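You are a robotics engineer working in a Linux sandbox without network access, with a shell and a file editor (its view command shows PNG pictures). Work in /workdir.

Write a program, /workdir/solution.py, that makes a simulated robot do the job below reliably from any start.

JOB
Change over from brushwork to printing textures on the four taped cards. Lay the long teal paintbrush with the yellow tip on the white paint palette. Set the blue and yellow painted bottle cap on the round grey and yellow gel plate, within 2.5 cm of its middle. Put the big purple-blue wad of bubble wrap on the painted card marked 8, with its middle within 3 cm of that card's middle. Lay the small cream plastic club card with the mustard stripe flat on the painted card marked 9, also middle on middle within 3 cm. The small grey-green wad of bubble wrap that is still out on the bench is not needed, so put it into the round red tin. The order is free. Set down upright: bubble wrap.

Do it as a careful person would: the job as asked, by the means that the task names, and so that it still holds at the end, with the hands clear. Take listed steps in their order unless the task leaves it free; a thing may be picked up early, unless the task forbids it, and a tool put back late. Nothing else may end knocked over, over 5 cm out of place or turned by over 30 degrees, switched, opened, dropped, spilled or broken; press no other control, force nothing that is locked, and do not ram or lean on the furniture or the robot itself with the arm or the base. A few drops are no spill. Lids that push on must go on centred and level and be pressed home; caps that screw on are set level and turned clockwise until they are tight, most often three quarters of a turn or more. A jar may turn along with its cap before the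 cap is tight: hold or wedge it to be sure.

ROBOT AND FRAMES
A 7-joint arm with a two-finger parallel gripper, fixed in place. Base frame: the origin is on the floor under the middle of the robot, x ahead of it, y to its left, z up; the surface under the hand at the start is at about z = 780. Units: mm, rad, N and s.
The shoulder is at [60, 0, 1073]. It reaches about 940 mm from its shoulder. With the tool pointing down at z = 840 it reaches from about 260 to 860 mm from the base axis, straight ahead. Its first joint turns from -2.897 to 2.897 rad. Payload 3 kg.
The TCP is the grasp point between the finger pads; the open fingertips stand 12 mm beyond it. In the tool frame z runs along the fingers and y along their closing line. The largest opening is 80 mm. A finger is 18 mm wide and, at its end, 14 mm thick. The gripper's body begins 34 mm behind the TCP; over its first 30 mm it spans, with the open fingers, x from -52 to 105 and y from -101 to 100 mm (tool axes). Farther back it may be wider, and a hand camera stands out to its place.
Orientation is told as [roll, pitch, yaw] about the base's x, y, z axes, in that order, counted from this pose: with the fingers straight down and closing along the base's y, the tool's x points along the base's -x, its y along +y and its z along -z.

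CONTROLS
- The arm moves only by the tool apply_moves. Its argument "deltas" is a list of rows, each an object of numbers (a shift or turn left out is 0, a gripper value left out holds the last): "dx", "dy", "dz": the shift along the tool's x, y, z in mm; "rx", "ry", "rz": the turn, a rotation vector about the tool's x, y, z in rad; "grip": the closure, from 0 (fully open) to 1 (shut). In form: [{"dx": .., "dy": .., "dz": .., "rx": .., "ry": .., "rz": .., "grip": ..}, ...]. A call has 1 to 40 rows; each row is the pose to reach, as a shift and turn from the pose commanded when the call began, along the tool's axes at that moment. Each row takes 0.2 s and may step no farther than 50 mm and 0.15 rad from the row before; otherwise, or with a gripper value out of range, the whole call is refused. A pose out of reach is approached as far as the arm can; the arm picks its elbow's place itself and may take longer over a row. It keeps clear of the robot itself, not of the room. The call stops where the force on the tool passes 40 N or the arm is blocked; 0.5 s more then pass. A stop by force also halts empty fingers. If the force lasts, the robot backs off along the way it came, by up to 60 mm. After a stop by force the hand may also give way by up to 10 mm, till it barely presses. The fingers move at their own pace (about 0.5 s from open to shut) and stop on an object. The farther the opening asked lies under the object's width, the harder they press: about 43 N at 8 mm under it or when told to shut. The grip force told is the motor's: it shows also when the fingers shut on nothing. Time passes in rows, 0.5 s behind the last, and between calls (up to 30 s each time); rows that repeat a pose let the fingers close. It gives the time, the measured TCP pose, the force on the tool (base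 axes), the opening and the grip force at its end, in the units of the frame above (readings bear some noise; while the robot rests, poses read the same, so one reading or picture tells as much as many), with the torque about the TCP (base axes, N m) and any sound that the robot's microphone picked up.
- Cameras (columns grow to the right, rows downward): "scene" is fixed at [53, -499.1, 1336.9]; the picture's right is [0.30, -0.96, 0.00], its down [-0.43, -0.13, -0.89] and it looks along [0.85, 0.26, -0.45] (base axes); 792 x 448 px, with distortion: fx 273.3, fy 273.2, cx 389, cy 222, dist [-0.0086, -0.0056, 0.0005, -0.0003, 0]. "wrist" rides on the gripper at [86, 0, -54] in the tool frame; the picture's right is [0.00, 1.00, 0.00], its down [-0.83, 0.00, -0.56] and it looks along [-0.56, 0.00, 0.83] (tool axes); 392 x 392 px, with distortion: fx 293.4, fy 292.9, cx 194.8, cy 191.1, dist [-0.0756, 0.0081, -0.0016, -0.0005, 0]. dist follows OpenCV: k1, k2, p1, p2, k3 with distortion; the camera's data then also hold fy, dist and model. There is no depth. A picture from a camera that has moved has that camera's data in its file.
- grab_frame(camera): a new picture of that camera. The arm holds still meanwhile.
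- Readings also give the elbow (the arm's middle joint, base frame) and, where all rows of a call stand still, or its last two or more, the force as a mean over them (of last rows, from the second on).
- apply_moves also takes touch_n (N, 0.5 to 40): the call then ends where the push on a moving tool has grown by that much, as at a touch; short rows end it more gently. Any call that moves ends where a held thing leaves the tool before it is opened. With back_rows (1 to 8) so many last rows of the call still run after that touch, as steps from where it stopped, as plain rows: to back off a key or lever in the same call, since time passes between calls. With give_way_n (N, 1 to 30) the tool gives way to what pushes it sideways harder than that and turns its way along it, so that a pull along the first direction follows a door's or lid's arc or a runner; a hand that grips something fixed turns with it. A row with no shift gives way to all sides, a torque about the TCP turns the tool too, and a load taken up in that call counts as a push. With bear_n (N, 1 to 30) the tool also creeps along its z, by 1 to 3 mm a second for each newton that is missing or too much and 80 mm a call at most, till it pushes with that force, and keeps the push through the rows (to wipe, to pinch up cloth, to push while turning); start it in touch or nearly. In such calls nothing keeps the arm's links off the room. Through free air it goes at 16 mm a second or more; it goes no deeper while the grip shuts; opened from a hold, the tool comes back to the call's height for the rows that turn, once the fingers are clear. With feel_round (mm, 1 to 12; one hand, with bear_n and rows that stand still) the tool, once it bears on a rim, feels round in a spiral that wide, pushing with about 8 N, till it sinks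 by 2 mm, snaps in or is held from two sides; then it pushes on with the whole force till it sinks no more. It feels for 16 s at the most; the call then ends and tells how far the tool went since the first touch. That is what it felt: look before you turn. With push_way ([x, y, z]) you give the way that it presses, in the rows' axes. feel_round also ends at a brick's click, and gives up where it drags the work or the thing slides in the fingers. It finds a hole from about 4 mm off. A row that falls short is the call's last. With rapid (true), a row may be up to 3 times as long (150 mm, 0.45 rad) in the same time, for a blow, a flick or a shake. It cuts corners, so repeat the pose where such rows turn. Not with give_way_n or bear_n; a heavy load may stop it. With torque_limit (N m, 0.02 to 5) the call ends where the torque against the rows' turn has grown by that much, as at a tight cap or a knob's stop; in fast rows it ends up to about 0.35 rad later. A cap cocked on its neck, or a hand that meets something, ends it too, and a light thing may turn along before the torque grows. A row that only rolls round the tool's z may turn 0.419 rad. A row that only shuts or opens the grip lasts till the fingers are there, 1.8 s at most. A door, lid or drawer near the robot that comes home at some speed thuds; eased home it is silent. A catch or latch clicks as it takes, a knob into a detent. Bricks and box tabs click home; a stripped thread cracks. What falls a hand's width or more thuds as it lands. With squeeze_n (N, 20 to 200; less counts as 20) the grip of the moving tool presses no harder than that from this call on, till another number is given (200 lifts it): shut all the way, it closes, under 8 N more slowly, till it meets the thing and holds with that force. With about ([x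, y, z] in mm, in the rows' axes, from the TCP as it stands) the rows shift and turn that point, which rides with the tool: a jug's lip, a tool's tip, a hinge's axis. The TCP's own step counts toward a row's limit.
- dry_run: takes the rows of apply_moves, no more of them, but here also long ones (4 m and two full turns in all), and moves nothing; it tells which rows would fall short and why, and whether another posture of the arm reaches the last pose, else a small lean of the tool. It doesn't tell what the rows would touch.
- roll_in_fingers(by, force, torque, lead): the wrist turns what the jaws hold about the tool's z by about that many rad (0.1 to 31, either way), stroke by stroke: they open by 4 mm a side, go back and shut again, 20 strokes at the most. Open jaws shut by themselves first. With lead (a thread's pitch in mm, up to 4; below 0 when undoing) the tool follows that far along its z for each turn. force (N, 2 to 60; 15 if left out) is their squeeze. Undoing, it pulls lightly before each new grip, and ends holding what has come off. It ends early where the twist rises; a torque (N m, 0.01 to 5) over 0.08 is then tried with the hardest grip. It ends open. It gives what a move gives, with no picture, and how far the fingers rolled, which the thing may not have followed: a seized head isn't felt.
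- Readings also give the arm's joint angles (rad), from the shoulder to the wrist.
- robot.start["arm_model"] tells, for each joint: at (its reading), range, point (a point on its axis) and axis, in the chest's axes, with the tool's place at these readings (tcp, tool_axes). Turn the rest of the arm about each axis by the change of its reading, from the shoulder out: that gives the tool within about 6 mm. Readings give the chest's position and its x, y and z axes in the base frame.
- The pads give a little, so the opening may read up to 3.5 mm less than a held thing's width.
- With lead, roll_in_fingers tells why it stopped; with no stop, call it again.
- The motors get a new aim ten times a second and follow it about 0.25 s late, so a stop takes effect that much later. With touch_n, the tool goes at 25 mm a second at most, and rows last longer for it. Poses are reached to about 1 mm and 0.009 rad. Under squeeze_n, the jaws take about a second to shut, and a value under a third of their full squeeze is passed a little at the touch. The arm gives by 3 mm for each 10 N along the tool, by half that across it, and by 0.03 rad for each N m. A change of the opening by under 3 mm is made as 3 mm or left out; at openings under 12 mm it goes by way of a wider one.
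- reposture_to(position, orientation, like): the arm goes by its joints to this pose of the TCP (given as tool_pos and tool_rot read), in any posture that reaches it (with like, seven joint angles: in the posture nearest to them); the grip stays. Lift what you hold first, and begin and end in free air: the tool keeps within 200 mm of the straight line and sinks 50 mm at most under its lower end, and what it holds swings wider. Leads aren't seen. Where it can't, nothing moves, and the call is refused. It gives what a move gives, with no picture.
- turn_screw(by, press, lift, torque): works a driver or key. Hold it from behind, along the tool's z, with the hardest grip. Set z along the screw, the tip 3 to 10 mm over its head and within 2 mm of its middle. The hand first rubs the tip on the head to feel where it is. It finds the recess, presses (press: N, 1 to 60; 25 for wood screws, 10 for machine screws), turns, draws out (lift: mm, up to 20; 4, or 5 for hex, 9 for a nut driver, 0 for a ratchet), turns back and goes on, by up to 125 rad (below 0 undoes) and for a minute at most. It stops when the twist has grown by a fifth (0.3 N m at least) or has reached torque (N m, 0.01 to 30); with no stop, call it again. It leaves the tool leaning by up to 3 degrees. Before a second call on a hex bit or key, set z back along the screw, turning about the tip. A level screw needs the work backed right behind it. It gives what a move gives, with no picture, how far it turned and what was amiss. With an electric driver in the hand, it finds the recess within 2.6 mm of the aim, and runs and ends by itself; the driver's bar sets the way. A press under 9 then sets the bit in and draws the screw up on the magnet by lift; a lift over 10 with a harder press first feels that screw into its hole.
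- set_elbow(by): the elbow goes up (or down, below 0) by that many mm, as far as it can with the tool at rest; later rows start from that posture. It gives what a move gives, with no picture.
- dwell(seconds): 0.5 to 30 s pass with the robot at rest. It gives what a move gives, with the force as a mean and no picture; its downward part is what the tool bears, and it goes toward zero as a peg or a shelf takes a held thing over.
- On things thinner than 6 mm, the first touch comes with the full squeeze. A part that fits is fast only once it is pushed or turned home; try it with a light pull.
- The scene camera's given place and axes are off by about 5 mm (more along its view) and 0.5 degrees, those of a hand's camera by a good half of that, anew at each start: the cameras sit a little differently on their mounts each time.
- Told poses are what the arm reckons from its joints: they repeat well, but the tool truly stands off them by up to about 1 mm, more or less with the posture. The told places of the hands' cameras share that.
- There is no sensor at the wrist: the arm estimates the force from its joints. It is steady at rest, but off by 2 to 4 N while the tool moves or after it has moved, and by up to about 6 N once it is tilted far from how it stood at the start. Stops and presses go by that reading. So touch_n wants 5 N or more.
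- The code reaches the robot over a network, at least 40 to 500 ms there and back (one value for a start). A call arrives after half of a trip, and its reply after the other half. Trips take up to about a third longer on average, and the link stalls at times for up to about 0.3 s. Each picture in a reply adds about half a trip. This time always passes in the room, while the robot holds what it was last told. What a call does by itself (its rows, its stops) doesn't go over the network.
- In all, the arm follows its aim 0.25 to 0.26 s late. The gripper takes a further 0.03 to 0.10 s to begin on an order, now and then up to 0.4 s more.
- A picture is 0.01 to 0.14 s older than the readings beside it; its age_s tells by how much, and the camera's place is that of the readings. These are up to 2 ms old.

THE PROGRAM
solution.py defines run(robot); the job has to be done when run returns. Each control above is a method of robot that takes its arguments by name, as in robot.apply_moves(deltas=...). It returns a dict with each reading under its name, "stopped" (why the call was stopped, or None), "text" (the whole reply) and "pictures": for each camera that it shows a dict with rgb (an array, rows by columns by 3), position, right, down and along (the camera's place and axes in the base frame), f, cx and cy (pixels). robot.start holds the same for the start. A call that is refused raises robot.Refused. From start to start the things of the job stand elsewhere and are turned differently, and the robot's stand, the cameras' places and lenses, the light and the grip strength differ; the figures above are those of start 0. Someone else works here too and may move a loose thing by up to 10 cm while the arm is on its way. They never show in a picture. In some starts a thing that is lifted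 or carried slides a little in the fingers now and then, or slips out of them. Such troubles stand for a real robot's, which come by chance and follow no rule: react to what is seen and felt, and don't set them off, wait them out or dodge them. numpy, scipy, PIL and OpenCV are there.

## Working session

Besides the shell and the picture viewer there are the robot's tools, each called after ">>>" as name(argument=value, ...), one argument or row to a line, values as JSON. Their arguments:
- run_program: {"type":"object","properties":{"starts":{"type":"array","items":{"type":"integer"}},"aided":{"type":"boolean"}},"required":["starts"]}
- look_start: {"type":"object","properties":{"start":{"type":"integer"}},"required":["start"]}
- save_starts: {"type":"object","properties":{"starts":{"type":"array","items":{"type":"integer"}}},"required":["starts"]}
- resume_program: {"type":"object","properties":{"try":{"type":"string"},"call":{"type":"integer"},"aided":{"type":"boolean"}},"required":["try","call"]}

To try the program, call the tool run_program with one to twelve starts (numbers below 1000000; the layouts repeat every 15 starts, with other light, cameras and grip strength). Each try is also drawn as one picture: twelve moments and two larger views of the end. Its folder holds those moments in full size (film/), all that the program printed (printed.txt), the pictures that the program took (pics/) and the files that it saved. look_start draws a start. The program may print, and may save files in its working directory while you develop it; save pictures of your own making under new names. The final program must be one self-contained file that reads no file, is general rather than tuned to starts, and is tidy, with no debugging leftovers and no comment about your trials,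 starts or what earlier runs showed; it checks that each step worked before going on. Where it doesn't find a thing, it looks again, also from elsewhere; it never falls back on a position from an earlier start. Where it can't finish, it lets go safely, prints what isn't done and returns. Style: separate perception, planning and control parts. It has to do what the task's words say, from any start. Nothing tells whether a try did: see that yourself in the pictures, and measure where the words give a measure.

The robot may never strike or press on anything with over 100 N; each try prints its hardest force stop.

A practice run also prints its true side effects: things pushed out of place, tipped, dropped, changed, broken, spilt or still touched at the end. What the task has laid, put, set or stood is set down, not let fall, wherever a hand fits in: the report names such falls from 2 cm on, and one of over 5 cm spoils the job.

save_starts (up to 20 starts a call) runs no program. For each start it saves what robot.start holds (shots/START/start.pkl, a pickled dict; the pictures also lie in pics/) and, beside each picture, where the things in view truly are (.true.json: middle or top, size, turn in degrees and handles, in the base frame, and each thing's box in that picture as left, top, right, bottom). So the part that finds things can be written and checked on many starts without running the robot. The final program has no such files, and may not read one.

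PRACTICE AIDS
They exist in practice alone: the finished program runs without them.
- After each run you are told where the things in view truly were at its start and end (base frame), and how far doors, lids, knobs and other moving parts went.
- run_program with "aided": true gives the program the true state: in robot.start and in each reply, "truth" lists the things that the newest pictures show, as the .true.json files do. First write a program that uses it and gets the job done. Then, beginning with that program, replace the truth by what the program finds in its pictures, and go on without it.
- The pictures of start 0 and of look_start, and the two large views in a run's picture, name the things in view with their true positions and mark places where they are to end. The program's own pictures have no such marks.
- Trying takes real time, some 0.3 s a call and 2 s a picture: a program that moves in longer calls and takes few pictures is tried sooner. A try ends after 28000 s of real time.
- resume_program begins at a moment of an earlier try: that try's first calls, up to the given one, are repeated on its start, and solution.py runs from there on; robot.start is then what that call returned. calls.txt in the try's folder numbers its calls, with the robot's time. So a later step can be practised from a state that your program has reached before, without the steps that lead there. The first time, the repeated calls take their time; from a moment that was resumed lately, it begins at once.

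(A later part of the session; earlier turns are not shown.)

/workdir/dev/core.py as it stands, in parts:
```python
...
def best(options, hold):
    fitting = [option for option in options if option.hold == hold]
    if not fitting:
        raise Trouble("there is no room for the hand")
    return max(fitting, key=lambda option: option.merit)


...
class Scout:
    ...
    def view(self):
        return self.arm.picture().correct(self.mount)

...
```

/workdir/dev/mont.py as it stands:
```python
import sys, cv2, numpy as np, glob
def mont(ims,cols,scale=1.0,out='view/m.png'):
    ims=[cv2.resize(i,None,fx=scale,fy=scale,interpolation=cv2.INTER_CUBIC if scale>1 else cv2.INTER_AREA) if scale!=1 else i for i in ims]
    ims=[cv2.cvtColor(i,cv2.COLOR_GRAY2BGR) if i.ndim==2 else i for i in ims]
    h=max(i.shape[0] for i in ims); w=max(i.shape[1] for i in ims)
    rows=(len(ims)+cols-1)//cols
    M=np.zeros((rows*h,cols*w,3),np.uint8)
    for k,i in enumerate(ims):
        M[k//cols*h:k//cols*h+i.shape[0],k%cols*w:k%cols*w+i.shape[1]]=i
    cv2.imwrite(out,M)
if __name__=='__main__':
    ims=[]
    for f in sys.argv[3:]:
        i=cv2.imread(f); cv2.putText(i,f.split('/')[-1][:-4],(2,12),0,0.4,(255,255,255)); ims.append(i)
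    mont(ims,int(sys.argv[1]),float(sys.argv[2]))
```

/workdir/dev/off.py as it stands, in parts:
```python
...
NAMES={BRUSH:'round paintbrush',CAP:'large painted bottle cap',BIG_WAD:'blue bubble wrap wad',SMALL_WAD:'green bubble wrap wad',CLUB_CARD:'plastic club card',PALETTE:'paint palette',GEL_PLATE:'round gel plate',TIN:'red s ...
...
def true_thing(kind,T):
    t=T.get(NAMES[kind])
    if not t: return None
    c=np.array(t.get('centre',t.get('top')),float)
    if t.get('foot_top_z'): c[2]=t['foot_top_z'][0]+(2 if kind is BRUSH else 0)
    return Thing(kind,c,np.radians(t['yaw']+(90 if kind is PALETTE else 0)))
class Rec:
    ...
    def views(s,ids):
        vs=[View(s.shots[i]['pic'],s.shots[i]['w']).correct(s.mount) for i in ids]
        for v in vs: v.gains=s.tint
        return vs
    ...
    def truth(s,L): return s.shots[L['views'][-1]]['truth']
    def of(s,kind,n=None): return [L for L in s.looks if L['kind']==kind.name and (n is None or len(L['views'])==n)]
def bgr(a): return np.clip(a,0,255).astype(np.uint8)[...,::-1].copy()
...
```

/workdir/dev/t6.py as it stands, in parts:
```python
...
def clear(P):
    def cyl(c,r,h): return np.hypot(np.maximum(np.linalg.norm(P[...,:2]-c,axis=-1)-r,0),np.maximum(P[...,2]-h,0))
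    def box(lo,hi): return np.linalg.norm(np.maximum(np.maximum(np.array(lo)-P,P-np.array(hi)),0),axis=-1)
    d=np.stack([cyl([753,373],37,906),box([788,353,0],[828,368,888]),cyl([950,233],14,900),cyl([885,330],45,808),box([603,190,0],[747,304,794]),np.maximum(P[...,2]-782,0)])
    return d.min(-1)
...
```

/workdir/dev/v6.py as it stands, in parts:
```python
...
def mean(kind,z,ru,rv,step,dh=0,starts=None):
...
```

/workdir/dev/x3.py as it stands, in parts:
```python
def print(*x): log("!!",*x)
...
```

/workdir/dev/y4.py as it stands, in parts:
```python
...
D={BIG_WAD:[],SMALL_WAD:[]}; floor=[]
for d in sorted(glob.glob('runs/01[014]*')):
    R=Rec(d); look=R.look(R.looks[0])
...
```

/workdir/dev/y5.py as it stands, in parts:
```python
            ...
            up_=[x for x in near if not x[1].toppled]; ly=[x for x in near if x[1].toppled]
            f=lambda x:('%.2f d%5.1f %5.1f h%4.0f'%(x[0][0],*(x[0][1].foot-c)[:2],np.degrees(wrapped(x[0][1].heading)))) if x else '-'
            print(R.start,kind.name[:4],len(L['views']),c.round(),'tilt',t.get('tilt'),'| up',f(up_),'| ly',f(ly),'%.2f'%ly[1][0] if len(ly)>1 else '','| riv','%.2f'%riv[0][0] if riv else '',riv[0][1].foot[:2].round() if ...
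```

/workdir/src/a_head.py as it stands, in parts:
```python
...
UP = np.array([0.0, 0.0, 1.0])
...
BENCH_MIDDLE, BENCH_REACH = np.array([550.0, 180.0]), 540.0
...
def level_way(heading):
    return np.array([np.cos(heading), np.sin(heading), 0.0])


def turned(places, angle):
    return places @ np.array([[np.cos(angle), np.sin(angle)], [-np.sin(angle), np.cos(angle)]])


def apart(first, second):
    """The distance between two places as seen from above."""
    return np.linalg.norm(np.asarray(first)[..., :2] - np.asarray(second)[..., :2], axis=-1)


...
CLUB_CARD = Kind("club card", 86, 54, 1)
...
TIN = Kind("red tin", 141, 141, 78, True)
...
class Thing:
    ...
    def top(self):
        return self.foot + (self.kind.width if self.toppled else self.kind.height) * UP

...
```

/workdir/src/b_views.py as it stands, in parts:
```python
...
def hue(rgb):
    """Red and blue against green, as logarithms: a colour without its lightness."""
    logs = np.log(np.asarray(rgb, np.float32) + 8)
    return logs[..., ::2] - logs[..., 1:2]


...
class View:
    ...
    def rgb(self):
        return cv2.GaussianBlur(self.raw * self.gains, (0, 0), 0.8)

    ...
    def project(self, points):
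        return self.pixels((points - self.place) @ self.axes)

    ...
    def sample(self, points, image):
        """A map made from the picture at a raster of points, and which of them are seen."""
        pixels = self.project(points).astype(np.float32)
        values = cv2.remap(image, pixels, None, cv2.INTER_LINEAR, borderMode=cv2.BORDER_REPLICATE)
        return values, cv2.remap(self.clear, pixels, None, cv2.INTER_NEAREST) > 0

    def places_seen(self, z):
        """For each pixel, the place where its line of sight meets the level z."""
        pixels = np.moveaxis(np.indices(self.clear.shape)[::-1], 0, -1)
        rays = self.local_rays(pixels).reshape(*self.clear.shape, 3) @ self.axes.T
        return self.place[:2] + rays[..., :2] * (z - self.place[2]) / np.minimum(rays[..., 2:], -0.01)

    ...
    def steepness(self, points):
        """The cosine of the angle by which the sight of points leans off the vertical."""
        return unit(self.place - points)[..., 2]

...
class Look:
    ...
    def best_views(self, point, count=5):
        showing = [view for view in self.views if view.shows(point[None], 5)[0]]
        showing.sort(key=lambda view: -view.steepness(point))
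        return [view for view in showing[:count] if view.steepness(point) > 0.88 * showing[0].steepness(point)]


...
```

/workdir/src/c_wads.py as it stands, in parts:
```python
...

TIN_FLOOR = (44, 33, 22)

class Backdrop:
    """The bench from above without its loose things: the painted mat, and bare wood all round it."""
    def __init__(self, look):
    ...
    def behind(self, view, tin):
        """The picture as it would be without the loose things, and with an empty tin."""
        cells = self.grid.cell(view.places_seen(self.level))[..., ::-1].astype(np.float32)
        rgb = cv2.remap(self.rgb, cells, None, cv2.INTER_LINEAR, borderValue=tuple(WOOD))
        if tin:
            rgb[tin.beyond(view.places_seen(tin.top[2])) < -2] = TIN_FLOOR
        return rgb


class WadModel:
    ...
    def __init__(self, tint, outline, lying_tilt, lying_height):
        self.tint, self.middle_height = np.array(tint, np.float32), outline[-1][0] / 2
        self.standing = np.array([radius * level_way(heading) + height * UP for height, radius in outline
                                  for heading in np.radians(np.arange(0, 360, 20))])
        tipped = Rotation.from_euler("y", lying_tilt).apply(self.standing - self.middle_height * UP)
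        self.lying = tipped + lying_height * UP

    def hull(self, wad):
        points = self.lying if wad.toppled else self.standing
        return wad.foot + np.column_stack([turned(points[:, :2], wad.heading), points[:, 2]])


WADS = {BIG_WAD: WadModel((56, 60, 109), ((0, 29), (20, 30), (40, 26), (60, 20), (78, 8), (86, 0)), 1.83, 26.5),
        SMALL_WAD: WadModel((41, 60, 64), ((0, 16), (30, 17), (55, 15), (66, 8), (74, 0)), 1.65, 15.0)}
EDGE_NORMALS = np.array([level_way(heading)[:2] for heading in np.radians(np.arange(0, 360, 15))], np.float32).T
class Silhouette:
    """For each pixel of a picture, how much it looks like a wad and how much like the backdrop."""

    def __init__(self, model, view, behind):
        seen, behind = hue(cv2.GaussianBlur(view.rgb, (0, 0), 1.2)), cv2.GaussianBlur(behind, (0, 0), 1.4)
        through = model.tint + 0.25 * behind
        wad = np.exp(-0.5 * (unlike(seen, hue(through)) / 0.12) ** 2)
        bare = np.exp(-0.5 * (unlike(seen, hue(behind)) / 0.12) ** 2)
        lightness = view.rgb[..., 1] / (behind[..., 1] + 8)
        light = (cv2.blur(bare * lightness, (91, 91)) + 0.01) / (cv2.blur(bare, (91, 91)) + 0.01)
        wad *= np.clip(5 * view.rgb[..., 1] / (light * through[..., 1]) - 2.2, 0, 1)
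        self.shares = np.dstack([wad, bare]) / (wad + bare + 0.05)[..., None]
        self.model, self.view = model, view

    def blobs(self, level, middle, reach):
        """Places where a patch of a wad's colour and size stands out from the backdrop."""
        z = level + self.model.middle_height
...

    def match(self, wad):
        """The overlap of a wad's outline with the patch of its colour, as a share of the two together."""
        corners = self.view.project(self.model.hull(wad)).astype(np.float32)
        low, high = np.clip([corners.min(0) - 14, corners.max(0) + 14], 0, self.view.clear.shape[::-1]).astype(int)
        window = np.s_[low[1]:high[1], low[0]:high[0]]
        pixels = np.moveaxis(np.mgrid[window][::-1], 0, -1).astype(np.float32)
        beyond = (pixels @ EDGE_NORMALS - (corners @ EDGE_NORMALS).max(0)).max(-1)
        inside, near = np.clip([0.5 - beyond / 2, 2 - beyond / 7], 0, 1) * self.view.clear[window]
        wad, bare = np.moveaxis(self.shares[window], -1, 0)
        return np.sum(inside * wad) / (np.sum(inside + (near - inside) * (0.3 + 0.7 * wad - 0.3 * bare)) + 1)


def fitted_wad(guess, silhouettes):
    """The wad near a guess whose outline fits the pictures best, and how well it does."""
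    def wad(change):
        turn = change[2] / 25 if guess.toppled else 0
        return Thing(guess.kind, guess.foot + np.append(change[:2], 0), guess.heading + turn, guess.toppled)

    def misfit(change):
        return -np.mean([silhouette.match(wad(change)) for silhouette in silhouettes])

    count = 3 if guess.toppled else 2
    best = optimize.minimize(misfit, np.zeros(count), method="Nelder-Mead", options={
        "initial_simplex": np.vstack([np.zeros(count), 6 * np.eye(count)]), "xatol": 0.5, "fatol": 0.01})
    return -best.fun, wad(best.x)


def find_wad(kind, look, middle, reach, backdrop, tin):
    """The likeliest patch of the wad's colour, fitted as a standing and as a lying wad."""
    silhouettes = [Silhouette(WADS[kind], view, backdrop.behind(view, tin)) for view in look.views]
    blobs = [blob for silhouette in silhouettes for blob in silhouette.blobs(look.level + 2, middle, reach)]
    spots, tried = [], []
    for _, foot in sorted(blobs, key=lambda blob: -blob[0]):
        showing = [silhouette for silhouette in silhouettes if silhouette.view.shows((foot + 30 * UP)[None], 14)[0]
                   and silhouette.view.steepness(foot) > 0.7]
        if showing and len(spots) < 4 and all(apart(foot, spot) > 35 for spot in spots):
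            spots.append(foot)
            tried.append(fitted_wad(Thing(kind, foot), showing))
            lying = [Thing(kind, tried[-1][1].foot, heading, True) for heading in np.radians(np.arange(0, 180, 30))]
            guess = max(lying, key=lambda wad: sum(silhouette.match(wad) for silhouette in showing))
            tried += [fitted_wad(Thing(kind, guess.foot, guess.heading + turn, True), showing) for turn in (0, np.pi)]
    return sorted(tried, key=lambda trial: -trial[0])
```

View /workdir/view/m.png

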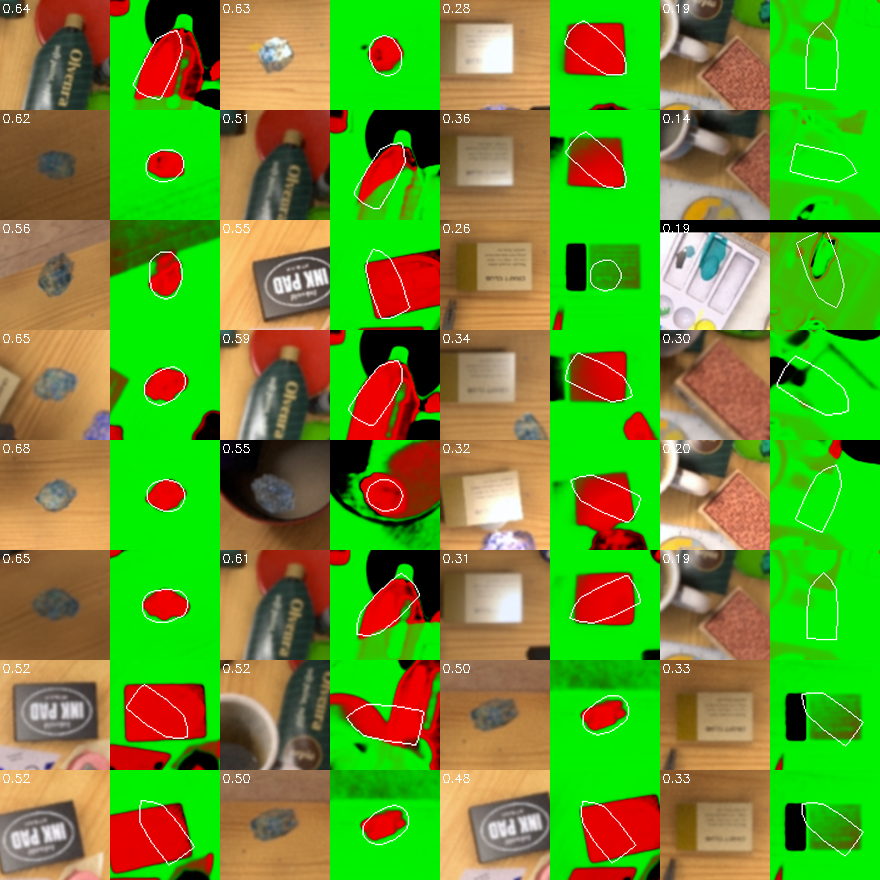

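```bash
cd /workdir && sed -i 's/((0, 16), (30, 17), (55, 15), (66, 8), (74, 0))/((0, 15), (30, 15.5), (55, 14), (66, 8), (74, 0))/' src/c_wads.py && cat > dev/y7.py <<'E'
exec(open('/workdir/dev/off.py').read())
cv2.setNumThreads(1)
kind=[k for k in WADS if sys.argv[1] in k.name][0]
def feats(w,look,B,tin):
    out=[]
    for v in look.best_views(w.foot+30*UP):
        S=Silhouette(WADS[kind],v,B.behind(v,tin))
        m=np.zeros(v.clear.shape,np.uint8); cv2.fillConvexPoly(m,cv2.convexHull(v.project(WADS[kind].hull(w)).round().astype(np.int32)),1)
        d=ndimage.distance_transform_edt(m)-ndimage.distance_transform_edt(1-m)
        core=d>3; band=(d<-2)&(d>-12)
        h=hue(v.rgb); a=h[...,0]-h[...,1]
        c=(v.rgb[...,0]-v.rgb[...,2]); hp=c-cv2.GaussianBlur(c,(0,0),2.5); hp2=a-cv2.GaussianBlur(a,(0,0),2.5)
        g=np.median(v.rgb[...,1][core]); gb=np.median(v.rgb[...,1][band])
        out.append([S.shares[...,1][band].mean(),np.median(np.abs(hp2[core]))*100,np.median(np.abs(hp[core]))/gb*100,g/gb])
    return np.mean(out,0)
T=[];F=[]
for d in sorted(glob.glob('runs/01[0147]*')):
    R=Rec(d); B=Backdrop(R.look(R.looks[0]))
    for L in R.of(kind,13):
        look=R.look(L); tin=true_thing(TIN,R.truth(L)); c=np.array(R.truth(L)[NAMES[kind]]['centre'],float)
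        tried=find_wad(kind,look,BENCH_MIDDLE,620,B,tin); keep=[]
        for x in tried:
            if all(apart(x[1].foot,y[1].foot)>35 for y in keep): keep.append(x)
        for s,w in keep:
            if s>0.25 and look.best_views(w.foot+30*UP): (T if apart(w.foot,c)<30 else F).append([R.start,s,w.toppled,*feats(w,look,B,tin),*w.foot[:2]])
T=np.array(T);F=np.array(F)
print(np.percentile(T,[0,10,50,100],axis=0)); print(F[np.argsort(-F[:,1]*F[:,3])][:14])
E
(python3 dev/y7.py blue > /tmp/a.txt 2>&1 & python3 dev/y7.py green > /tmp/b.txt 2>&1; wait); cat /tmp/a.txt /tmp/b.txt; grep -n "red" runs/011_start20/log.txt | head
```

```text
[[  15.      0.66    0.      0.69    4.48    4.23    0.7   329.71 -121.16]
 [  17.4     0.66    0.      0.84    4.69    4.33    0.7   391.45  -11.35]
 [  23.      0.71    0.      0.88    5.34    4.92    0.75  468.36  231.49]
 [  34.      0.77    1.      0.93    6.28    6.79    0.82  576.85  366.36]]
[[  23.      0.33    1.      0.92    2.43    3.13    1.4   847.61 -146.02]
 [  23.      0.32    1.      0.92    2.38    3.09    1.4   847.93 -146.09]
 [  19.      0.32    1.      0.92    2.66    3.26    1.4   846.92 -145.68]
 [  34.      0.3     1.      0.93    2.4     2.78    1.35  844.74 -150.28]
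 [  26.      0.29    1.      0.92    2.44    3.07    1.35  844.11 -155.56]
 [  16.      0.31    0.      0.87    7.98    4.48    0.63  613.21 -414.39]
 [  26.      0.29    1.      0.92    2.63    3.16    1.33  844.33 -156.05]
 [  34.      0.38    1.      0.71    1.12    0.79    0.81  582.58  570.88]
 [  19.      0.35    1.      0.73    2.46    1.7     0.82  584.1   570.8 ]
 [  29.      0.28    1.      0.92    2.69    3.22    1.39  847.53 -154.84]
 [  17.      0.42    1.      0.6     5.44    4.33    0.91  732.95 -284.21]
 [  29.      0.43    1.      0.58    5.67    6.14    1.08  798.04 -312.7 ]
 [  23.      0.39    1.      0.64    7.13    4.3     0.69  650.93 -307.  ]
 [  23.      0.41    0.      0.56    7.05    4.46    0.73  661.2  -323.54]]
[[ 15.     0.53   0.     0.68   4.79   4.49   0.72 211.68 146.05]
 [ 17.3    0.55   0.     0.85   4.96   4.85   0.78 226.06 264.93]
 [ 23.     0.64   0.     0.93   5.88   5.84   0.85 314.31 413.72]
 [ 34.     0.75   1.     0.94   7.15   7.36   1.09 506.46 596.18]]
[[  23.      0.53    1.      0.77    0.99    0.45    0.72  745.16  551.39]
 [  20.      0.52    0.      0.75    2.47    5.25    2.02  503.84 -231.16]
 [  19.      0.52    1.      0.7     0.95    0.74    1.14  759.25  547.92]
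 [  21.      0.61    1.      0.6     0.29    0.39    1.3   708.28 -437.56]
 [  27.      0.61    1.      0.58    3.57    3.29    0.84  812.64  491.92]
 [  34.      0.53    1.      0.67    0.92    0.86    1.23  774.18  543.44]
 [  17.      0.54    1.      0.66    3.21    1.37    0.69  519.01  614.36]
 [  21.      0.54    1.      0.65    2.75    1.29    0.67  516.68  611.34]
 [  29.      0.55    1.      0.64    1.21    1.14    1.2   779.85  541.36]
 [  26.      0.51    1.      0.68    1.96    1.92    1.18  776.81  544.34]
 [  16.      0.52    1.      0.66    2.65    2.53    0.78  765.19  500.33]
 [  25.      0.54    0.      0.64    2.1     2.64    0.99  852.22  407.26]
 [  21.      0.53    1.      0.63    2.7     1.28    0.68  516.57  610.77]
 [  15.      0.62    1.      0.53    2.79    2.21    0.88  812.93  493.83]]
3:  find red tin 13 (array([ 485., -193.,  780.]), np.float64(-166.0)) 
13:  find red tin 5 (array([ 485., -193.,  780.]), np.float64(-166.0)) 
34:  find red tin 1 (array([ 485., -193.,  780.]), np.float64(-166.0)) 
```

```bash
cd /workdir && python3 - <<'E'
s=open('src/c_wads.py').read()
s=s.replace("TIN_FLOOR = (44, 33, 22)","TIN_INSIDE = (42, 37, 32)").replace("TIN_FLOOR","TIN_INSIDE")
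s=s.replace('''        self.model, self.view = model, view
''','''        self.model, self.view = model, view
        warmth = hue(view.rgb) @ np.float32([1, -1])
        self.mottle = np.abs(warmth - cv2.GaussianBlur(warmth, (0, 0), 2.5))
''')
old=s[s.index("    def match(self"):s.index("def fitted_wad")]
new='''    def outlined(self, wad):
        """The window of the picture round a wad, and how far its pixels lie outside the wad's outline."""
        corners = self.view.project(self.model.hull(wad)).astype(np.float32)
        low, high = np.clip([corners.min(0) - 14, corners.max(0) + 14], 0, self.view.clear.shape[::-1]).astype(int)
        window = np.s_[low[1]:high[1], low[0]:high[0]]
        pixels = np.moveaxis(np.mgrid[window][::-1], 0, -1).astype(np.float32)
        return window, (pixels @ EDGE_NORMALS - (corners @ EDGE_NORMALS).max(0)).max(-1)

    def overlap(self, wad):
        """The overlap of a wad's outline with the patch of its colour, as a share of the two together."""
        window, beyond = self.outlined(wad)
        inside, near = np.clip([0.5 - beyond / 2, 2 - beyond / 7], 0, 1) * self.view.clear[window]
        wad, bare = np.moveaxis(self.shares[window], -1, 0)
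        return np.sum(inside * wad) / (np.sum(inside + (near - inside) * (0.3 + 0.7 * wad - 0.3 * bare)) + 1)

    def likeness(self, wad):
        """The overlap, less where the patch is not mottled as bubbles are or does not stand free."""
        window, beyond = self.outlined(wad)
        core, round_it = beyond < -2, np.abs(beyond - 7) < 5
        if not (core.any() and round_it.any()):
            return 0.0
        mottled = min(np.median(self.mottle[window][core]) / 0.04, 1) ** 2
        return self.overlap(wad) * mottled * self.shares[window][round_it, 1].mean()


'''
s=s.replace(old,new).replace("silhouette.match(","silhouette.overlap(")
s=s.replace('''    return -best.fun, wad(best.x)''','''    return np.mean([silhouette.likeness(wad(best.x)) for silhouette in silhouettes]), wad(best.x), -best.fun''')
open('src/c_wads.py','w').write(s)
s=open('dev/y5.py').read()
s=s.replace("'%.2f d%5.1f %5.1f h%4.0f'%(x[0][0],","'%.2f %.2f d%5.1f %5.1f h%4.0f'%(x[0][0],x[0][2],").replace("'%.2f'%ly[1][0]","'%.2f'%ly[1][2]")
open('dev/y5.py','w').write(s)
E
(python3 dev/y5.py r blue > /tmp/a.txt 2>&1 & python3 dev/y5.py r green > /tmp/b.txt 2>&1; wait); cut -c1-135 /tmp/a.txt /tmp/b.txt | sed 's/ h   0//; s/  */ /g'
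```

```text
15 purp 5 [470. 161. 823.] tilt 0 | up 0.66 0.75 d -2.2 -1.2 | ly 0.55 0.59 d 11.9 -5.4 h -21 0.59 | riv 0.25 [586. 387.] t3.3
15 purp 5 [830. 94. 825.] tilt 0 | up 0.57 0.68 d -2.6 0.2 | ly 0.50 0.57 d -7.9 16.8 h 99 0.56 | riv 0.07 [717. 215.] t2.7
19 purp 5 [531. 230. 823.] tilt 0 | up 0.64 0.75 d -1.2 1.6 | ly 0.54 0.59 d-19.6 3.6 h 173 0.58 | riv 0.08 [692. 329.] t5.4
19 purp 5 [825. 191. 825.] tilt 0 | up 0.58 0.69 d 0.0 1.2 | ly 0.50 0.57 d 4.4 17.5 h 74 0.55 | riv 0.09 [725. 312.] t3.9
16 purp 5 [365. 288. 823.] tilt 0 | up 0.63 0.74 d -0.3 2.3 | ly 0.58 0.62 d 13.2 13.5 h 39 0.59 | riv 0.13 [528. 416.] t4.3
16 purp 5 [775. 92. 825.] tilt 0 | up 0.58 0.68 d -0.8 2.1 | ly 0.50 0.57 d 8.1 14.2 h 54 0.56 | riv 0.06 [657. 226.] t2.6
17 purp 5 [382. 167. 823.] tilt 0 | up 0.66 0.75 d 0.6 -0.2 | ly 0.54 0.58 d 19.1 -0.4 h -1 0.57 | riv 0.10 [665. 45.] t3.0
17 purp 5 [773. 243. 825.] tilt 0 | up 0.56 0.67 d -0.2 0.1 | ly 0.50 0.57 d 8.2 11.5 h 52 0.56 | riv 0.07 [672. 363.] t4.7
18 purp 5 [329. 130. 823.] tilt 0 | up 0.64 0.74 d 0.5 -0.2 | ly 0.51 0.57 d 12.2 -10.7 h -44 0.56 | riv 0.01 [231. 20.] t4.6
18 purp 5 [325. 129. 823.] tilt 0 | up 0.64 0.74 d 1.4 0.1 | ly 0.50 0.57 d -7.9 15.0 h 123 0.56 | riv 0.01 [231. 21.] t4.7
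18 purp 5 [878. 144. 825.] tilt 0 | up 0.44 0.65 d -0.5 0.8 | ly 0.42 0.58 d -5.3 16.5 h 100 0.56 | riv 0.07 [753. 19.] t3.5
20 purp 5 [428. 163. 823.] tilt 0 | up 0.58 0.73 d -1.7 -0.4 | ly 0.51 0.59 d 11.9 -4.8 h -22 0.60 | riv 0.00 [174. 166.] t2.6
20 purp 5 [826. 95. 825.] tilt 0 | up 0.57 0.69 d -3.1 1.2 | ly 0.53 0.60 d -7.1 17.4 h 96 0.57 | riv 0.08 [709. 226.] t3.1
21 purp 5 [440. 286. 823.] tilt 0 | up 0.64 0.74 d 0.5 -1.3 | ly 0.49 0.56 d 6.6 -16.0 h -69 0.55 | riv 0.17 [655. 49.] t2.6
21 purp 5 [775. 251. 825.] tilt 0 | up 0.57 0.67 d 0.1 0.4 | ly 0.50 0.56 d -2.8 -11.9 h -95 0.55 | riv 0.08 [672. 362.] t2.3
22 purp 5 [458. 301. 823.] tilt 0 | up 0.65 0.74 d -0.1 -0.2 | ly 0.54 0.57 d 16.1 -0.9 h -1 0.56 | riv 0.08 [632. 93.] t2.5
22 purp 5 [769. 246. 825.] tilt 0 | up 0.55 0.65 d 2.3 -0.7 | ly 0.48 0.54 d -4.1 -10.9 h-110 0.53 | riv 0.09 [673. 363.] t1.9
23 purp 5 [524. 297. 823.] tilt 0 | up 0.65 0.74 d -0.5 0.9 | ly 0.55 0.58 d-18.9 -1.9 h-171 0.57 | riv 0.20 [598. 488.] t3.3
23 purp 5 [814. 195. 825.] tilt 1 | up 0.48 0.63 d 0.4 -0.1 | ly 0.47 0.56 d 10.6 9.7 h 47 0.55 | riv 0.08 [725. 312.] t3.6
34 purp 5 [531. 230. 823.] tilt 0 | up 0.64 0.74 d -1.6 1.7 | ly 0.53 0.58 d 17.5 -1.6 h -13 0.56 | riv 0.11 [299. 231.] t2.5
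34 purp 5 [822. 192. 825.] tilt 0 | up 0.57 0.67 d -1.1 2.3 | ly 0.48 0.55 d 2.4 18.9 h 76 0.54 | riv t1.3
24 purp 5 [577. 127. 823.] tilt 0 | up 0.64 0.75 d -0.1 0.0 | ly 0.55 0.59 d-18.2 -3.8 h-168 0.58 | riv 0.19 [641. 340.] t4.5
24 purp 5 [576. 123. 823.] tilt 0 | up - | ly - | riv 0.13 [712. 196.] t4.1
24 purp 5 [576. 123. 823.] tilt 0 | up 0.64 0.75 d -0.6 -0.5 | ly 0.54 0.58 d-16.8 -2.9 h-170 0.57 | riv 0.21 [653. 341.] t3.0
24 purp 5 [576. 123. 823.] tilt 0 | up 0.64 0.75 d -0.7 -0.8 | ly 0.53 0.58 d 0.4 16.9 h 89 0.56 | riv 0.24 [641. 338.] t2.9
24 purp 5 [614. 176. 806.] tilt 111 | up 0.39 0.64 d 13.8 -11.0 | ly 0.67 0.77 d -2.4 -1.2 h 141 0.66 | riv 0.22 [658. 341.] t2.
24 purp 5 [614. 176. 806.] tilt 111 | up 0.37 0.63 d 12.7 -12.0 | ly 0.66 0.77 d -3.3 -1.0 h 143 0.67 | riv 0.22 [656. 341.] t2.
24 purp 5 [868. 44. 808.] tilt 102 | up 0.29 0.55 d-14.7 1.0 | ly 0.46 0.64 d 1.9 -1.5 h -17 0.60 | riv 0.07 [862. -75.] t3.
25 purp 5 [ 530. -121. 823.] tilt 0 | up 0.65 0.75 d -0.8 0.1 | ly 0.56 0.60 d -7.3 -12.0 h-120 0.60 | riv 0.05 [ 736. -106.] 
25 purp 5 [470. -19. 811.] tilt 85 | up 0.48 0.69 d 9.4 -2.0 | ly 0.59 0.73 d -7.0 0.1 h 173 0.73 | riv 0.08 [ 764. -231.] t3
25 purp 5 [470. -19. 811.] tilt 85 | up 0.38 0.64 d 17.6 -2.9 | ly 0.67 0.78 d -1.0 -1.4 h 177 0.65 | riv 0.01 [268. 53.] t3.4
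25 purp 5 [879. 43. 813.] tilt 85 | up 0.29 0.57 d 15.9 0.1 | ly 0.45 0.68 d -0.3 0.5 h 176 0.59 | riv 0.07 [1027. 231.] t3
26 purp 5 [509. 274. 823.] tilt 0 | up 0.65 0.74 d -0.0 -1.7 | ly 0.53 0.56 d 1.5 -18.3 h -84 0.56 | riv 0.18 [589. 491.] t3.5
26 purp 5 [469. 292. 823.] tilt 0 | up 0.65 0.72 d -0.3 -0.8 | ly 0.52 0.55 d 0.3 -16.4 h -91 0.55 | riv 0.21 [590. 490.] t3.2
26 purp 5 [825. 198. 825.] tilt 0 | up 0.45 0.65 d -1.0 -2.9 | ly 0.48 0.56 d -1.8 -8.9 h -90 0.56 | riv 0.07 [716. 314.] t3.3
27 purp 5 [524. 143. 823.] tilt 0 | up 0.66 0.75 d -0.3 0.7 | ly 0.54 0.58 d 17.3 -7.1 h -26 0.58 | riv 0.09 [314. 224.] t3.0
27 purp 5 [546. 201. 823.] tilt 0 | up 0.54 0.73 d 0.7 1.0 | ly 0.54 0.62 d 7.1 15.3 h 69 0.60 | riv 0.09 [313. 225.] t2.7
27 purp 5 [546. 201. 823.] tilt 0 | up 0.66 0.75 d -0.1 0.5 | ly 0.54 0.57 d -8.9 -9.9 h-136 0.58 | riv 0.21 [606. 393.] t2.7
27 purp 5 [827. 90. 825.] tilt 0 | up 0.54 0.69 d 0.5 1.3 | ly 0.43 0.55 d -8.3 -10.4 h-123 0.54 | riv 0.07 [708. 225.] t2.9
28 purp 5 [404. -13. 823.] tilt 0 | up 0.66 0.75 d 1.0 2.4 | ly 0.56 0.60 d 15.0 -8.6 h -40 0.58 | riv 0.03 [ 641. -105.] t2.
28 purp 5 [772. 95. 825.] tilt 0 | up 0.55 0.67 d 1.3 2.0 | ly 0.51 0.59 d -4.2 18.8 h 105 0.55 | riv 0.08 [ 684. -100.] t3.
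29 purp 5 [412. 366. 823.] tilt 0 | up 0.65 0.75 d 1.2 -0.2 | ly 0.55 0.59 d-12.7 9.6 h 145 0.58 | riv 0.03 [410. 153.] t3.9
29 purp 5 [409. 366. 823.] tilt 0 | up 0.66 0.75 d 0.9 -0.6 | ly 0.54 0.58 d-14.3 6.9 h 156 0.57 | riv 0.13 [585. 502.] t3.5
29 purp 5 [824. 193. 825.] tilt 0 | up 0.55 0.67 d 0.4 0.0 | ly 0.49 0.58 d -5.4 14.8 h 110 0.56 | riv 0.17 [ 763. -103.] t3.
21 purp 5 [440. 286. 823.] tilt 0 | up 0.65 0.74 d 0.6 -0.4 | ly 0.49 0.55 d 1.0 14.5 h 89 0.55 | riv 0.06 [702. 361.] t3.8
21 purp 5 [440. 286. 823.] tilt 0 | up 0.64 0.74 d 0.3 -1.3 | ly 0.50 0.57 d 8.5 -15.9 h -62 0.56 | riv 0.09 [670. 274.] t3.9
21 purp 5 [432. 300. 807.] tilt 109 | up 0.40 0.61 d 11.5 5.0 | ly 0.63 0.68 d -4.3 2.0 h-164 0.66 | riv 0.04 [691. 354.] t2.
23 purp 5 [524. 297. 823.] tilt 0 | up 0.63 0.74 d 0.1 0.8 | ly 0.51 0.56 d 2.5 16.0 h 82 0.55 | riv 0.19 [605. 492.] t4.2
23 purp 5 [524. 297. 823.] tilt 0 | up 0.64 0.74 d 0.1 1.6 | ly 0.55 0.59 d -0.6 -13.3 h -95 0.59 | riv 0.19 [604. 482.] t3.5
23 purp 5 [536. 286. 806.] tilt 105 | up 0.44 0.66 d -6.4 -15.2 | ly 0.71 0.77 d -0.8 2.6 h 70 0.69 | riv 0.18 [606. 493.] t3.
26 purp 5 [509. 274. 823.] tilt 0 | up 0.65 0.74 d -0.2 -1.3 | ly 0.53 0.56 d 2.7 -18.3 h -75 0.56 | riv 0.19 [603. 490.] t3.4
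26 purp 5 [509. 274. 823.] tilt 0 | up 0.64 0.74 d 0.2 -1.6 | ly 0.56 0.59 d 5.4 -18.2 h -71 0.59 | riv 0.08 [692. 228.] t3.7
26 purp 5 [493. 275. 807.] tilt 109 | up 0.35 0.61 d -2.4 13.5 | ly 0.61 0.67 d -5.3 -1.9 h -99 0.65 | riv 0.17 [590. 492.] t3.
28 purp 5 [404. -13. 823.] tilt 0 | up 0.66 0.75 d 0.9 2.0 | ly 0.55 0.59 d 13.8 13.1 h 41 0.58 | riv 0.06 [ 614. -110.] t3.
28 purp 5 [404. -13. 823.] tilt 0 | up 0.66 0.75 d 0.8 2.1 | ly 0.55 0.59 d 13.8 12.3 h 40 0.58 | riv 0.07 [645. -89.] t3.9
28 purp 5 [416. -12. 806.] tilt 102 | up 0.46 0.67 d 0.3 16.5 | ly 0.70 0.75 d -0.5 -1.9 h -93 0.64 | riv 0.09 [ 664. -105.] t
15 grey 5 [413. 322. 817.] tilt 0 | up 0.64 0.69 d -1.7 -0.8 | ly 0.38 0.41 d -3.8 3.4 h 115 0.41 | riv 0.24 [446. 427.] t2.9
15 grey 5 [ 412. -182. 821.] tilt 0 | up 0.28 0.53 d -0.9 -1.0 | ly 0.14 0.28 d -4.6 -18.7 h -99 0.28 | riv 0.06 [ 222. -150.] 
19 grey 5 [337. 448. 817.] tilt 0 | up 0.65 0.69 d 0.5 -0.8 | ly 0.36 0.38 d-16.6 -0.7 h 180 0.38 | riv 0.05 [216. 357.] t3.2
19 grey 5 [337. 448. 817.] tilt 0 | up 0.65 0.69 d 0.4 -0.5 | ly 0.36 0.38 d-16.5 -0.6 h 180 0.38 | riv 0.05 [216. 359.] t3.0
16 grey 5 [324. 482. 817.] tilt 0 | up 0.66 0.70 d -1.4 1.1 | ly 0.37 0.39 d -1.7 0.5 h-120 0.39 | riv 0.10 [532. 453.] t2.5
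16 grey 5 [ 379. -223. 821.] tilt 0 | up 0.51 0.67 d -0.9 1.6 | ly 0.27 0.37 d -7.5 10.2 h 131 0.37 | riv 0.16 [ 594. -246.] 
17 grey 5 [208. 596. 817.] tilt 0 | up 0.64 0.69 d 1.6 1.0 | ly 0.35 0.38 d 2.7 0.8 h -84 0.38 | riv 0.01 [161. 679.] t2.7
17 grey 5 [349. -96. 821.] tilt 0 | up 0.44 0.64 d -0.1 -0.3 | ly 0.27 0.37 d 1.0 0.0 h 24 0.35 | riv 0.03 [ 169. -142.] t2.
18 grey 5 [505. 506. 817.] tilt 0 | up 0.63 0.69 d 0.7 -1.2 | ly 0.38 0.41 d 2.9 0.7 h 50 0.41 | riv 0.13 [645. 458.] t2.2
18 grey 5 [ 401. -108. 821.] tilt 0 | up 0.25 0.56 d 2.3 0.1 | ly 0.15 0.30 d-13.2 6.8 h 155 0.30 | riv 0.05 [254. 21.] t2
20 grey 5 [338. 375. 817.] tilt 0 | up 0.67 0.71 d 0.2 0.3 | ly 0.38 0.40 d -4.1 6.4 h 125 0.40 | riv 0.01 [216. 293.] t2.7
20 grey 5 [ 484. -182. 821.] tilt 0 | up 0.57 0.68 d 0.0 -0.0 | ly 0.32 0.42 d 12.2 7.8 h 31 0.42 | riv 0.11 [ 506. -229.] 
21 grey 5 [346. 424. 817.] tilt 0 | up 0.62 0.68 d 0.1 -1.9 | ly 0.36 0.38 d 1.2 -1.9 h-136 0.38 | riv 0.21 [310. 530.] t2.8
21 grey 5 [379. -86. 821.] tilt 0 | up 0.40 0.63 d 0.4 -1.6 | ly 0.26 0.38 d -7.7 -1.2 h 171 0.38 | riv 0.17 [607. -95.] t1.9
22 grey 5 [227. 312. 817.] tilt 0 | up 0.62 0.66 d -0.7 1.6 | ly 0.32 0.34 d -0.8 2.7 h-120 0.35 | riv 0.03 [341. 315.] t3.1
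22 grey 5 [308. 146. 821.] tilt 0 | up 0.42 0.62 d -0.6 0.9 | ly 0.19 0.32 d 2.2 -3.1 h 110 0.31 | riv 0.20 [388. 225.] t1.7
23 grey 5 [304. 283. 817.] tilt 0 | up 0.64 0.68 d 0.2 -0.7 | ly 0.34 0.36 d 0.2 9.8 h 85 0.36 | riv 0.25 [360. 378.] t3.1
23 grey 5 [440. 0. 821.] tilt 0 | up 0.41 0.63 d 0.1 0.9 | ly 0.17 0.34 d -0.8 -0.2 h 39 0.33 | riv 0.23 [456. 172.] t2.6
34 grey 5 [337. 448. 817.] tilt 0 | up 0.64 0.68 d -0.6 -0.4 | ly 0.35 0.37 d-17.8 -0.8 h-180 0.37 | riv 0.06 [220. 427.] t3.2
34 grey 5 [328. 81. 821.] tilt 0 | up - | ly - | riv 0.11 [217. 130.] t2.0
24 grey 5 [495. 148. 817.] tilt 0 | up 0.65 0.69 d 0.4 -1.3 | ly 0.38 0.40 d -2.1 -1.8 h-176 0.40 | riv 0.21 [385. 202.] t2.7
24 grey 5 [ 399. -267. 821.] tilt 0 | up 0.33 0.58 d -0.8 -2.1 | ly 0.16 0.30 d -0.8 -0.2 h 60 0.31 | riv 0.05 [ 272. -122.] 
25 grey 5 [423. 231. 817.] tilt 0 | up 0.64 0.70 d -0.6 -0.5 | ly 0.38 0.41 d-17.1 -0.0 h 179 0.41 | riv 0.06 [246. 194.] t3.0
25 grey 5 [ 365. -191. 821.] tilt 0 | up 0.41 0.62 d -0.3 -0.7 | ly 0.20 0.33 d 0.2 -1.0 h-120 0.32 | riv 0.05 [267. -79.] t2
26 grey 5 [260. 417. 817.] tilt 0 | up 0.62 0.67 d -0.4 -1.1 | ly 0.32 0.35 d -0.1 -18.9 h -90 0.35 | riv 0.08 [206. 215.] t4.1
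26 grey 5 [ 375. -159. 821.] tilt 0 | up 0.22 0.53 d -0.9 -0.2 | ly 0.13 0.29 d 15.8 -4.9 h -20 0.29 | riv 0.07 [ 221. -171.] 
27 grey 5 [303. 430. 817.] tilt 0 | up 0.66 0.70 d 0.6 -1.1 | ly 0.37 0.39 d 0.1 -0.9 h-135 0.39 | riv 0.04 [216. 548.] t2.7
27 grey 5 [417. -71. 821.] tilt 0 | up 0.42 0.66 d -0.1 -1.1 | ly 0.24 0.37 d -6.2 9.0 h 119 0.37 | riv 0.25 [455. 73.] t1.9
28 grey 5 [217. 268. 817.] tilt 0 | up 0.64 0.69 d 1.2 0.3 | ly 0.34 0.37 d 16.6 8.8 h 30 0.36 | riv 0.05 [165. 376.] t2.6
28 grey 5 [ 387. -185. 821.] tilt 0 | up 0.44 0.64 d -0.1 0.5 | ly 0.19 0.33 d -0.7 0.1 h-139 0.33 | riv 0.08 [424. -9.] t2
29 grey 5 [457. 582. 817.] tilt 0 | up 0.65 0.70 d 1.1 -0.5 | ly 0.37 0.39 d -6.0 -12.9 h-120 0.39 | riv 0.18 [594. 574.] t3.0
29 grey 5 [411. -18. 821.] tilt 0 | up 0.31 0.59 d 1.1 0.9 | ly 0.13 0.31 d -1.8 -0.7 h-140 0.31 | riv 0.27 [420. 168.] t2.6
21 grey 5 [346. 424. 817.] tilt 0 | up 0.63 0.68 d 0.7 -1.9 | ly 0.36 0.38 d 1.6 -1.5 h-136 0.37 | riv 0.22 [310. 531.] t2.4
21 grey 5 [346. 424. 817.] tilt 0 | up 0.63 0.68 d 0.5 -1.4 | ly 0.36 0.38 d 3.0 -0.4 h-145 0.38 | riv 0.20 [310. 530.] t2.7
21 grey 5 [323. 413. 796.] tilt 89 | up 0.36 0.51 d -6.9 -20.5 | ly 0.71 0.76 d -0.3 -1.9 h 70 0.69 | riv 0.07 [171. 301.] t2.8
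23 grey 5 [304. 283. 817.] tilt 0 | up 0.64 0.69 d -0.1 -0.5 | ly 0.35 0.37 d -1.1 -3.7 h-100 0.37 | riv 0.26 [360. 379.] t2.8
23 grey 5 [304. 283. 817.] tilt 0 | up 0.65 0.68 d 0.3 -0.1 | ly 0.35 0.37 d 0.4 1.5 h 60 0.37 | riv 0.27 [360. 379.] t2.8
23 grey 5 [306. 264. 796.] tilt 95 | up 0.37 0.52 d-10.5 -16.1 | ly 0.69 0.73 d -0.1 -0.3 h 55 0.68 | riv 0.06 [221. 129.] t3.7
26 grey 5 [260. 417. 817.] tilt 0 | up 0.63 0.67 d 0.0 -0.6 | ly 0.33 0.35 d -0.3 3.1 h 95 0.35 | riv 0.06 [170. 483.] t3.0
26 grey 5 [260. 417. 817.] tilt 0 | up 0.63 0.67 d -0.1 -0.6 | ly 0.33 0.35 d 0.2 3.8 h 95 0.35 | riv 0.05 [170. 482.] t2.9
26 grey 5 [253. 417. 793.] tilt 102 | up 0.38 0.51 d 8.2 0.5 | ly 0.56 0.68 d -2.5 -1.3 h 9 0.63 | riv 0.07 [216. 251.] t2.
28 grey 5 [217. 268. 817.] tilt 0 | up 0.64 0.69 d 1.1 0.1 | ly 0.33 0.36 d 2.0 1.9 h-125 0.34 | riv 0.05 [126. 344.] t3.0
28 grey 5 [217. 268. 817.] tilt 0 | up 0.64 0.68 d 0.8 0.4 | ly 0.34 0.37 d 17.3 8.9 h 30 0.36 | riv 0.05 [125. 342.] t2.4
28 grey 5 [235. 269. 793.] tilt 102 | up 0.38 0.52 d 16.7 -10.3 | ly 0.70 0.75 d -0.3 0.6 h 147 0.70 | riv 0.05 [172. 378.] t3.
```

```bash
cd /workdir && python3 - <<'E'
s=open('src/c_wads.py').read()
s=s.replace('''        """The picture as it would be without the loose things, and with an empty tin."""''','''        """The picture as it would be without the loose things, and which of its pixels look into the tin."""''')
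s=s.replace('''        if tin:
            rgb[tin.beyond(view.places_seen(tin.top[2])) < -2] = TIN_INSIDE
        return rgb
''','''        in_tin = tin.beyond(view.places_seen(tin.top[2])) < 0 if tin else np.zeros(view.clear.shape, bool)
        rgb[in_tin] = TIN_INSIDE
        return rgb, in_tin
''')
s=s.replace("TIN_INSIDE = (42, 37, 32)","TIN_INSIDE = (44, 33, 22)")
s=s.replace("def __init__(self, model, view, behind):","def __init__(self, model, view, behind, in_tin):")
s=s.replace("        self.shares = np.dstack","        bare = np.maximum(bare, 0.4 * in_tin)\n        self.shares = np.dstack")
s=s.replace("Silhouette(WADS[kind], view, backdrop.behind(view, tin))","Silhouette(WADS[kind], view, *backdrop.behind(view, tin))")
open('src/c_wads.py','w').write(s)
E
python3 dev/y5.py r green 15,16,17,18,20,34,24,26,29,22,27| grep "821\.\]" | cut -c1-135 | sed 's/ h   0//; s/  */ /g'; grep -nE "find (red|grey)|\*.*(red|green)" runs/011_start34/log.txt | cut -c1-160
```

```text
15 grey 5 [ 412. -182. 821.] tilt 0 | up 0.45 0.48 d -1.6 -1.4 | ly 0.24 0.26 d -0.9 -17.0 h -84 0.26 | riv 0.06 [ 222. -150.] 
16 grey 5 [ 379. -223. 821.] tilt 0 | up 0.45 0.49 d -1.0 2.1 | ly 0.26 0.28 d -9.4 12.3 h 130 0.28 | riv 0.16 [ 594. -246.] 
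17 grey 5 [349. -96. 821.] tilt 0 | up 0.48 0.52 d -0.8 -0.1 | ly 0.28 0.30 d -2.7 -0.5 h-170 0.30 | riv 0.03 [ 169. -142.] t2.
18 grey 5 [ 401. -108. 821.] tilt 0 | up 0.46 0.51 d 2.0 0.3 | ly 0.25 0.27 d 3.1 -2.0 h -69 0.27 | riv 0.05 [254. 21.] t2
20 grey 5 [ 484. -182. 821.] tilt 0 | up 0.33 0.41 d -0.9 -0.5 | ly 0.24 0.27 d -8.1 -3.9 h-151 0.27 | riv 0.11 [ 491. -232.] 
22 grey 5 [308. 146. 821.] tilt 0 | up 0.48 0.51 d -0.8 1.1 | ly 0.25 0.27 d -3.1 5.9 h 126 0.27 | riv 0.20 [388. 225.] t1.9
34 grey 5 [328. 81. 821.] tilt 0 | up 0.41 0.48 d -0.5 0.8 | ly 0.23 0.25 d -1.2 -1.2 h-110 0.25 | riv 0.10 [217. 124.] t2.4
24 grey 5 [ 399. -267. 821.] tilt 0 | up 0.45 0.50 d -1.4 -2.1 | ly 0.24 0.27 d -1.7 -1.9 h 59 0.26 | riv 0.05 [ 272. -122.] 
26 grey 5 [ 375. -159. 821.] tilt 0 | up 0.43 0.49 d -0.9 0.3 | ly 0.24 0.27 d 4.4 0.4 h -6 0.26 | riv 0.07 [ 221. -171.] 
27 grey 5 [417. -71. 821.] tilt 0 | up 0.42 0.52 d -0.5 -0.8 | ly 0.26 0.30 d -0.7 -1.5 h -61 0.29 | riv 0.25 [455. 73.] t2.4
29 grey 5 [411. -18. 821.] tilt 0 | up 0.46 0.50 d 0.8 0.6 | ly 0.25 0.27 d -0.4 0.5 h 40 0.28 | riv 0.27 [420. 168.] t2.2
2:  find grey-green wad 13 (array([337., 448., 780.]), np.float64(84.0)) 
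3:  find red tin 13 (array([327.,  67., 780.]), np.float64(-144.0)) 
13:  find red tin 5 (array([327.,  67., 780.]), np.float64(-144.0)) 
14:  find grey-green wad 5 (array([337., 448., 780.]), np.float64(84.0)) 
19:  find grey-green wad 1 (array([337., 448., 780.]), np.float64(84.0)) 
22:      * green[337.0, 450.0, 817.0] y85.0 t0 was [337.0, 448.0, 817.0]
27:      * green[337.0, 449.0, 878.0] y85.0 t0 was [337.0, 449.0, 818.0]
29:      * green[336.0, 448.0, 1009.0] y85.0 t0 was [337.0, 449.0, 878.0]
30:      * green[329.0, 81.0, 1010.0] y155.0 t0 was [336.0, 448.0, 1009.0]
31:      * green[328.0, 81.0, 906.0] y155.0 t0 was [329.0, 81.0, 1010.0]
33:  find red tin 1 (array([327.,  67., 780.]), np.float64(-144.0)) 
34:      * green[329.0, 82.0, 831.0] y155.0 t0 was [328.0, 81.0, 906.0]
36:      * green[328.0, 81.0, 821.0] y155.0 t0 was [329.0, 82.0, 831.0]
41:  find grey-green wad 5 (array([328.,  81., 784.]), np.float64(155.0)) 
```

```bash
cd /workdir && sed -i 's/0.4 \* in_tin/0.25 * in_tin/' src/c_wads.py && cat > dev/y8.py <<'E'
exec(open('/workdir/dev/off.py').read())
ims=[]
for d in sorted(glob.glob('runs/01[014]*')):
    R=Rec(d); Ls=[L for L in R.of(CLUB_CARD,1) if L['reach']==1]
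    if not Ls: continue
    L=Ls[0]; T=R.truth(L); card=true_thing(CLUB_CARD,T); v=R.views(L['views'])[0]
    roll=[t for n,t in T.items() if 'washi' in n and apart(np.array(t['centre'],float),card.foot)<40][0]
    side=np.sign((v.place-card.foot)@level_way(card.heading+np.pi/2))
    u,w=np.meshgrid(np.arange(-60,60,0.55),side*np.arange(-45,60,0.55))
    P=card.foot+u[...,None]*level_way(card.heading)+w[...,None]*level_way(card.heading+np.pi/2); P[...,2]=780
    im=bgr(v.sample(P,v.rgb)[0]); off=turned(np.array(roll['centre'][:2])-card.foot[:2],-card.heading)
    cv2.putText(im,'%d %.0f %.0f sl%.0f'%(R.start,off[0],off[1]*side,np.degrees(np.arccos(v.steepness(card.foot)))),(2,12),0,0.45,(255,255,255)); ims.append(im)
mont(ims,4)
print({n:t for n,t in T.items() if 'stencil' in n or 'grey' in n or 'tin' in n or 'washi' in n})
E
python3 dev/y8.py
```

```text
{'red scrap tin': {'name': 'red scrap tin', 'centre': [423.0, -24.0, 819.0], 'size': [141.0, 141.0, 78.0], 'yaw': -79.0, 'tilt': 0, 'foot_top_z': [780.0, 858.0]}, 'purple stencil': {'name': 'purple stencil', 'centre': [446.0, -73.0, 845.0], 'size': [128.0, 68.0, 2.0], 'yaw': -63.0, 'tilt': 72, 'foot_top_z': [784.0, 906.0]}, 'grey bubble wrap wad': {'name': 'grey bubble wrap wad', 'centre': [463.0, -12.0, 821.0], 'size': [56.0, 40.0, 74.0], 'yaw': -74.0, 'tilt': 0, 'foot_top_z': [784.0, 858.0]}, 'washi tape roll': {'name': 'washi tape roll', 'centre': [380.0, 250.0, 788.0], 'size': [42.0, 42.0, 16.0], 'yaw': -90.0, 'tilt': 0, 'foot_top_z': [780.0, 796.0]}}
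```

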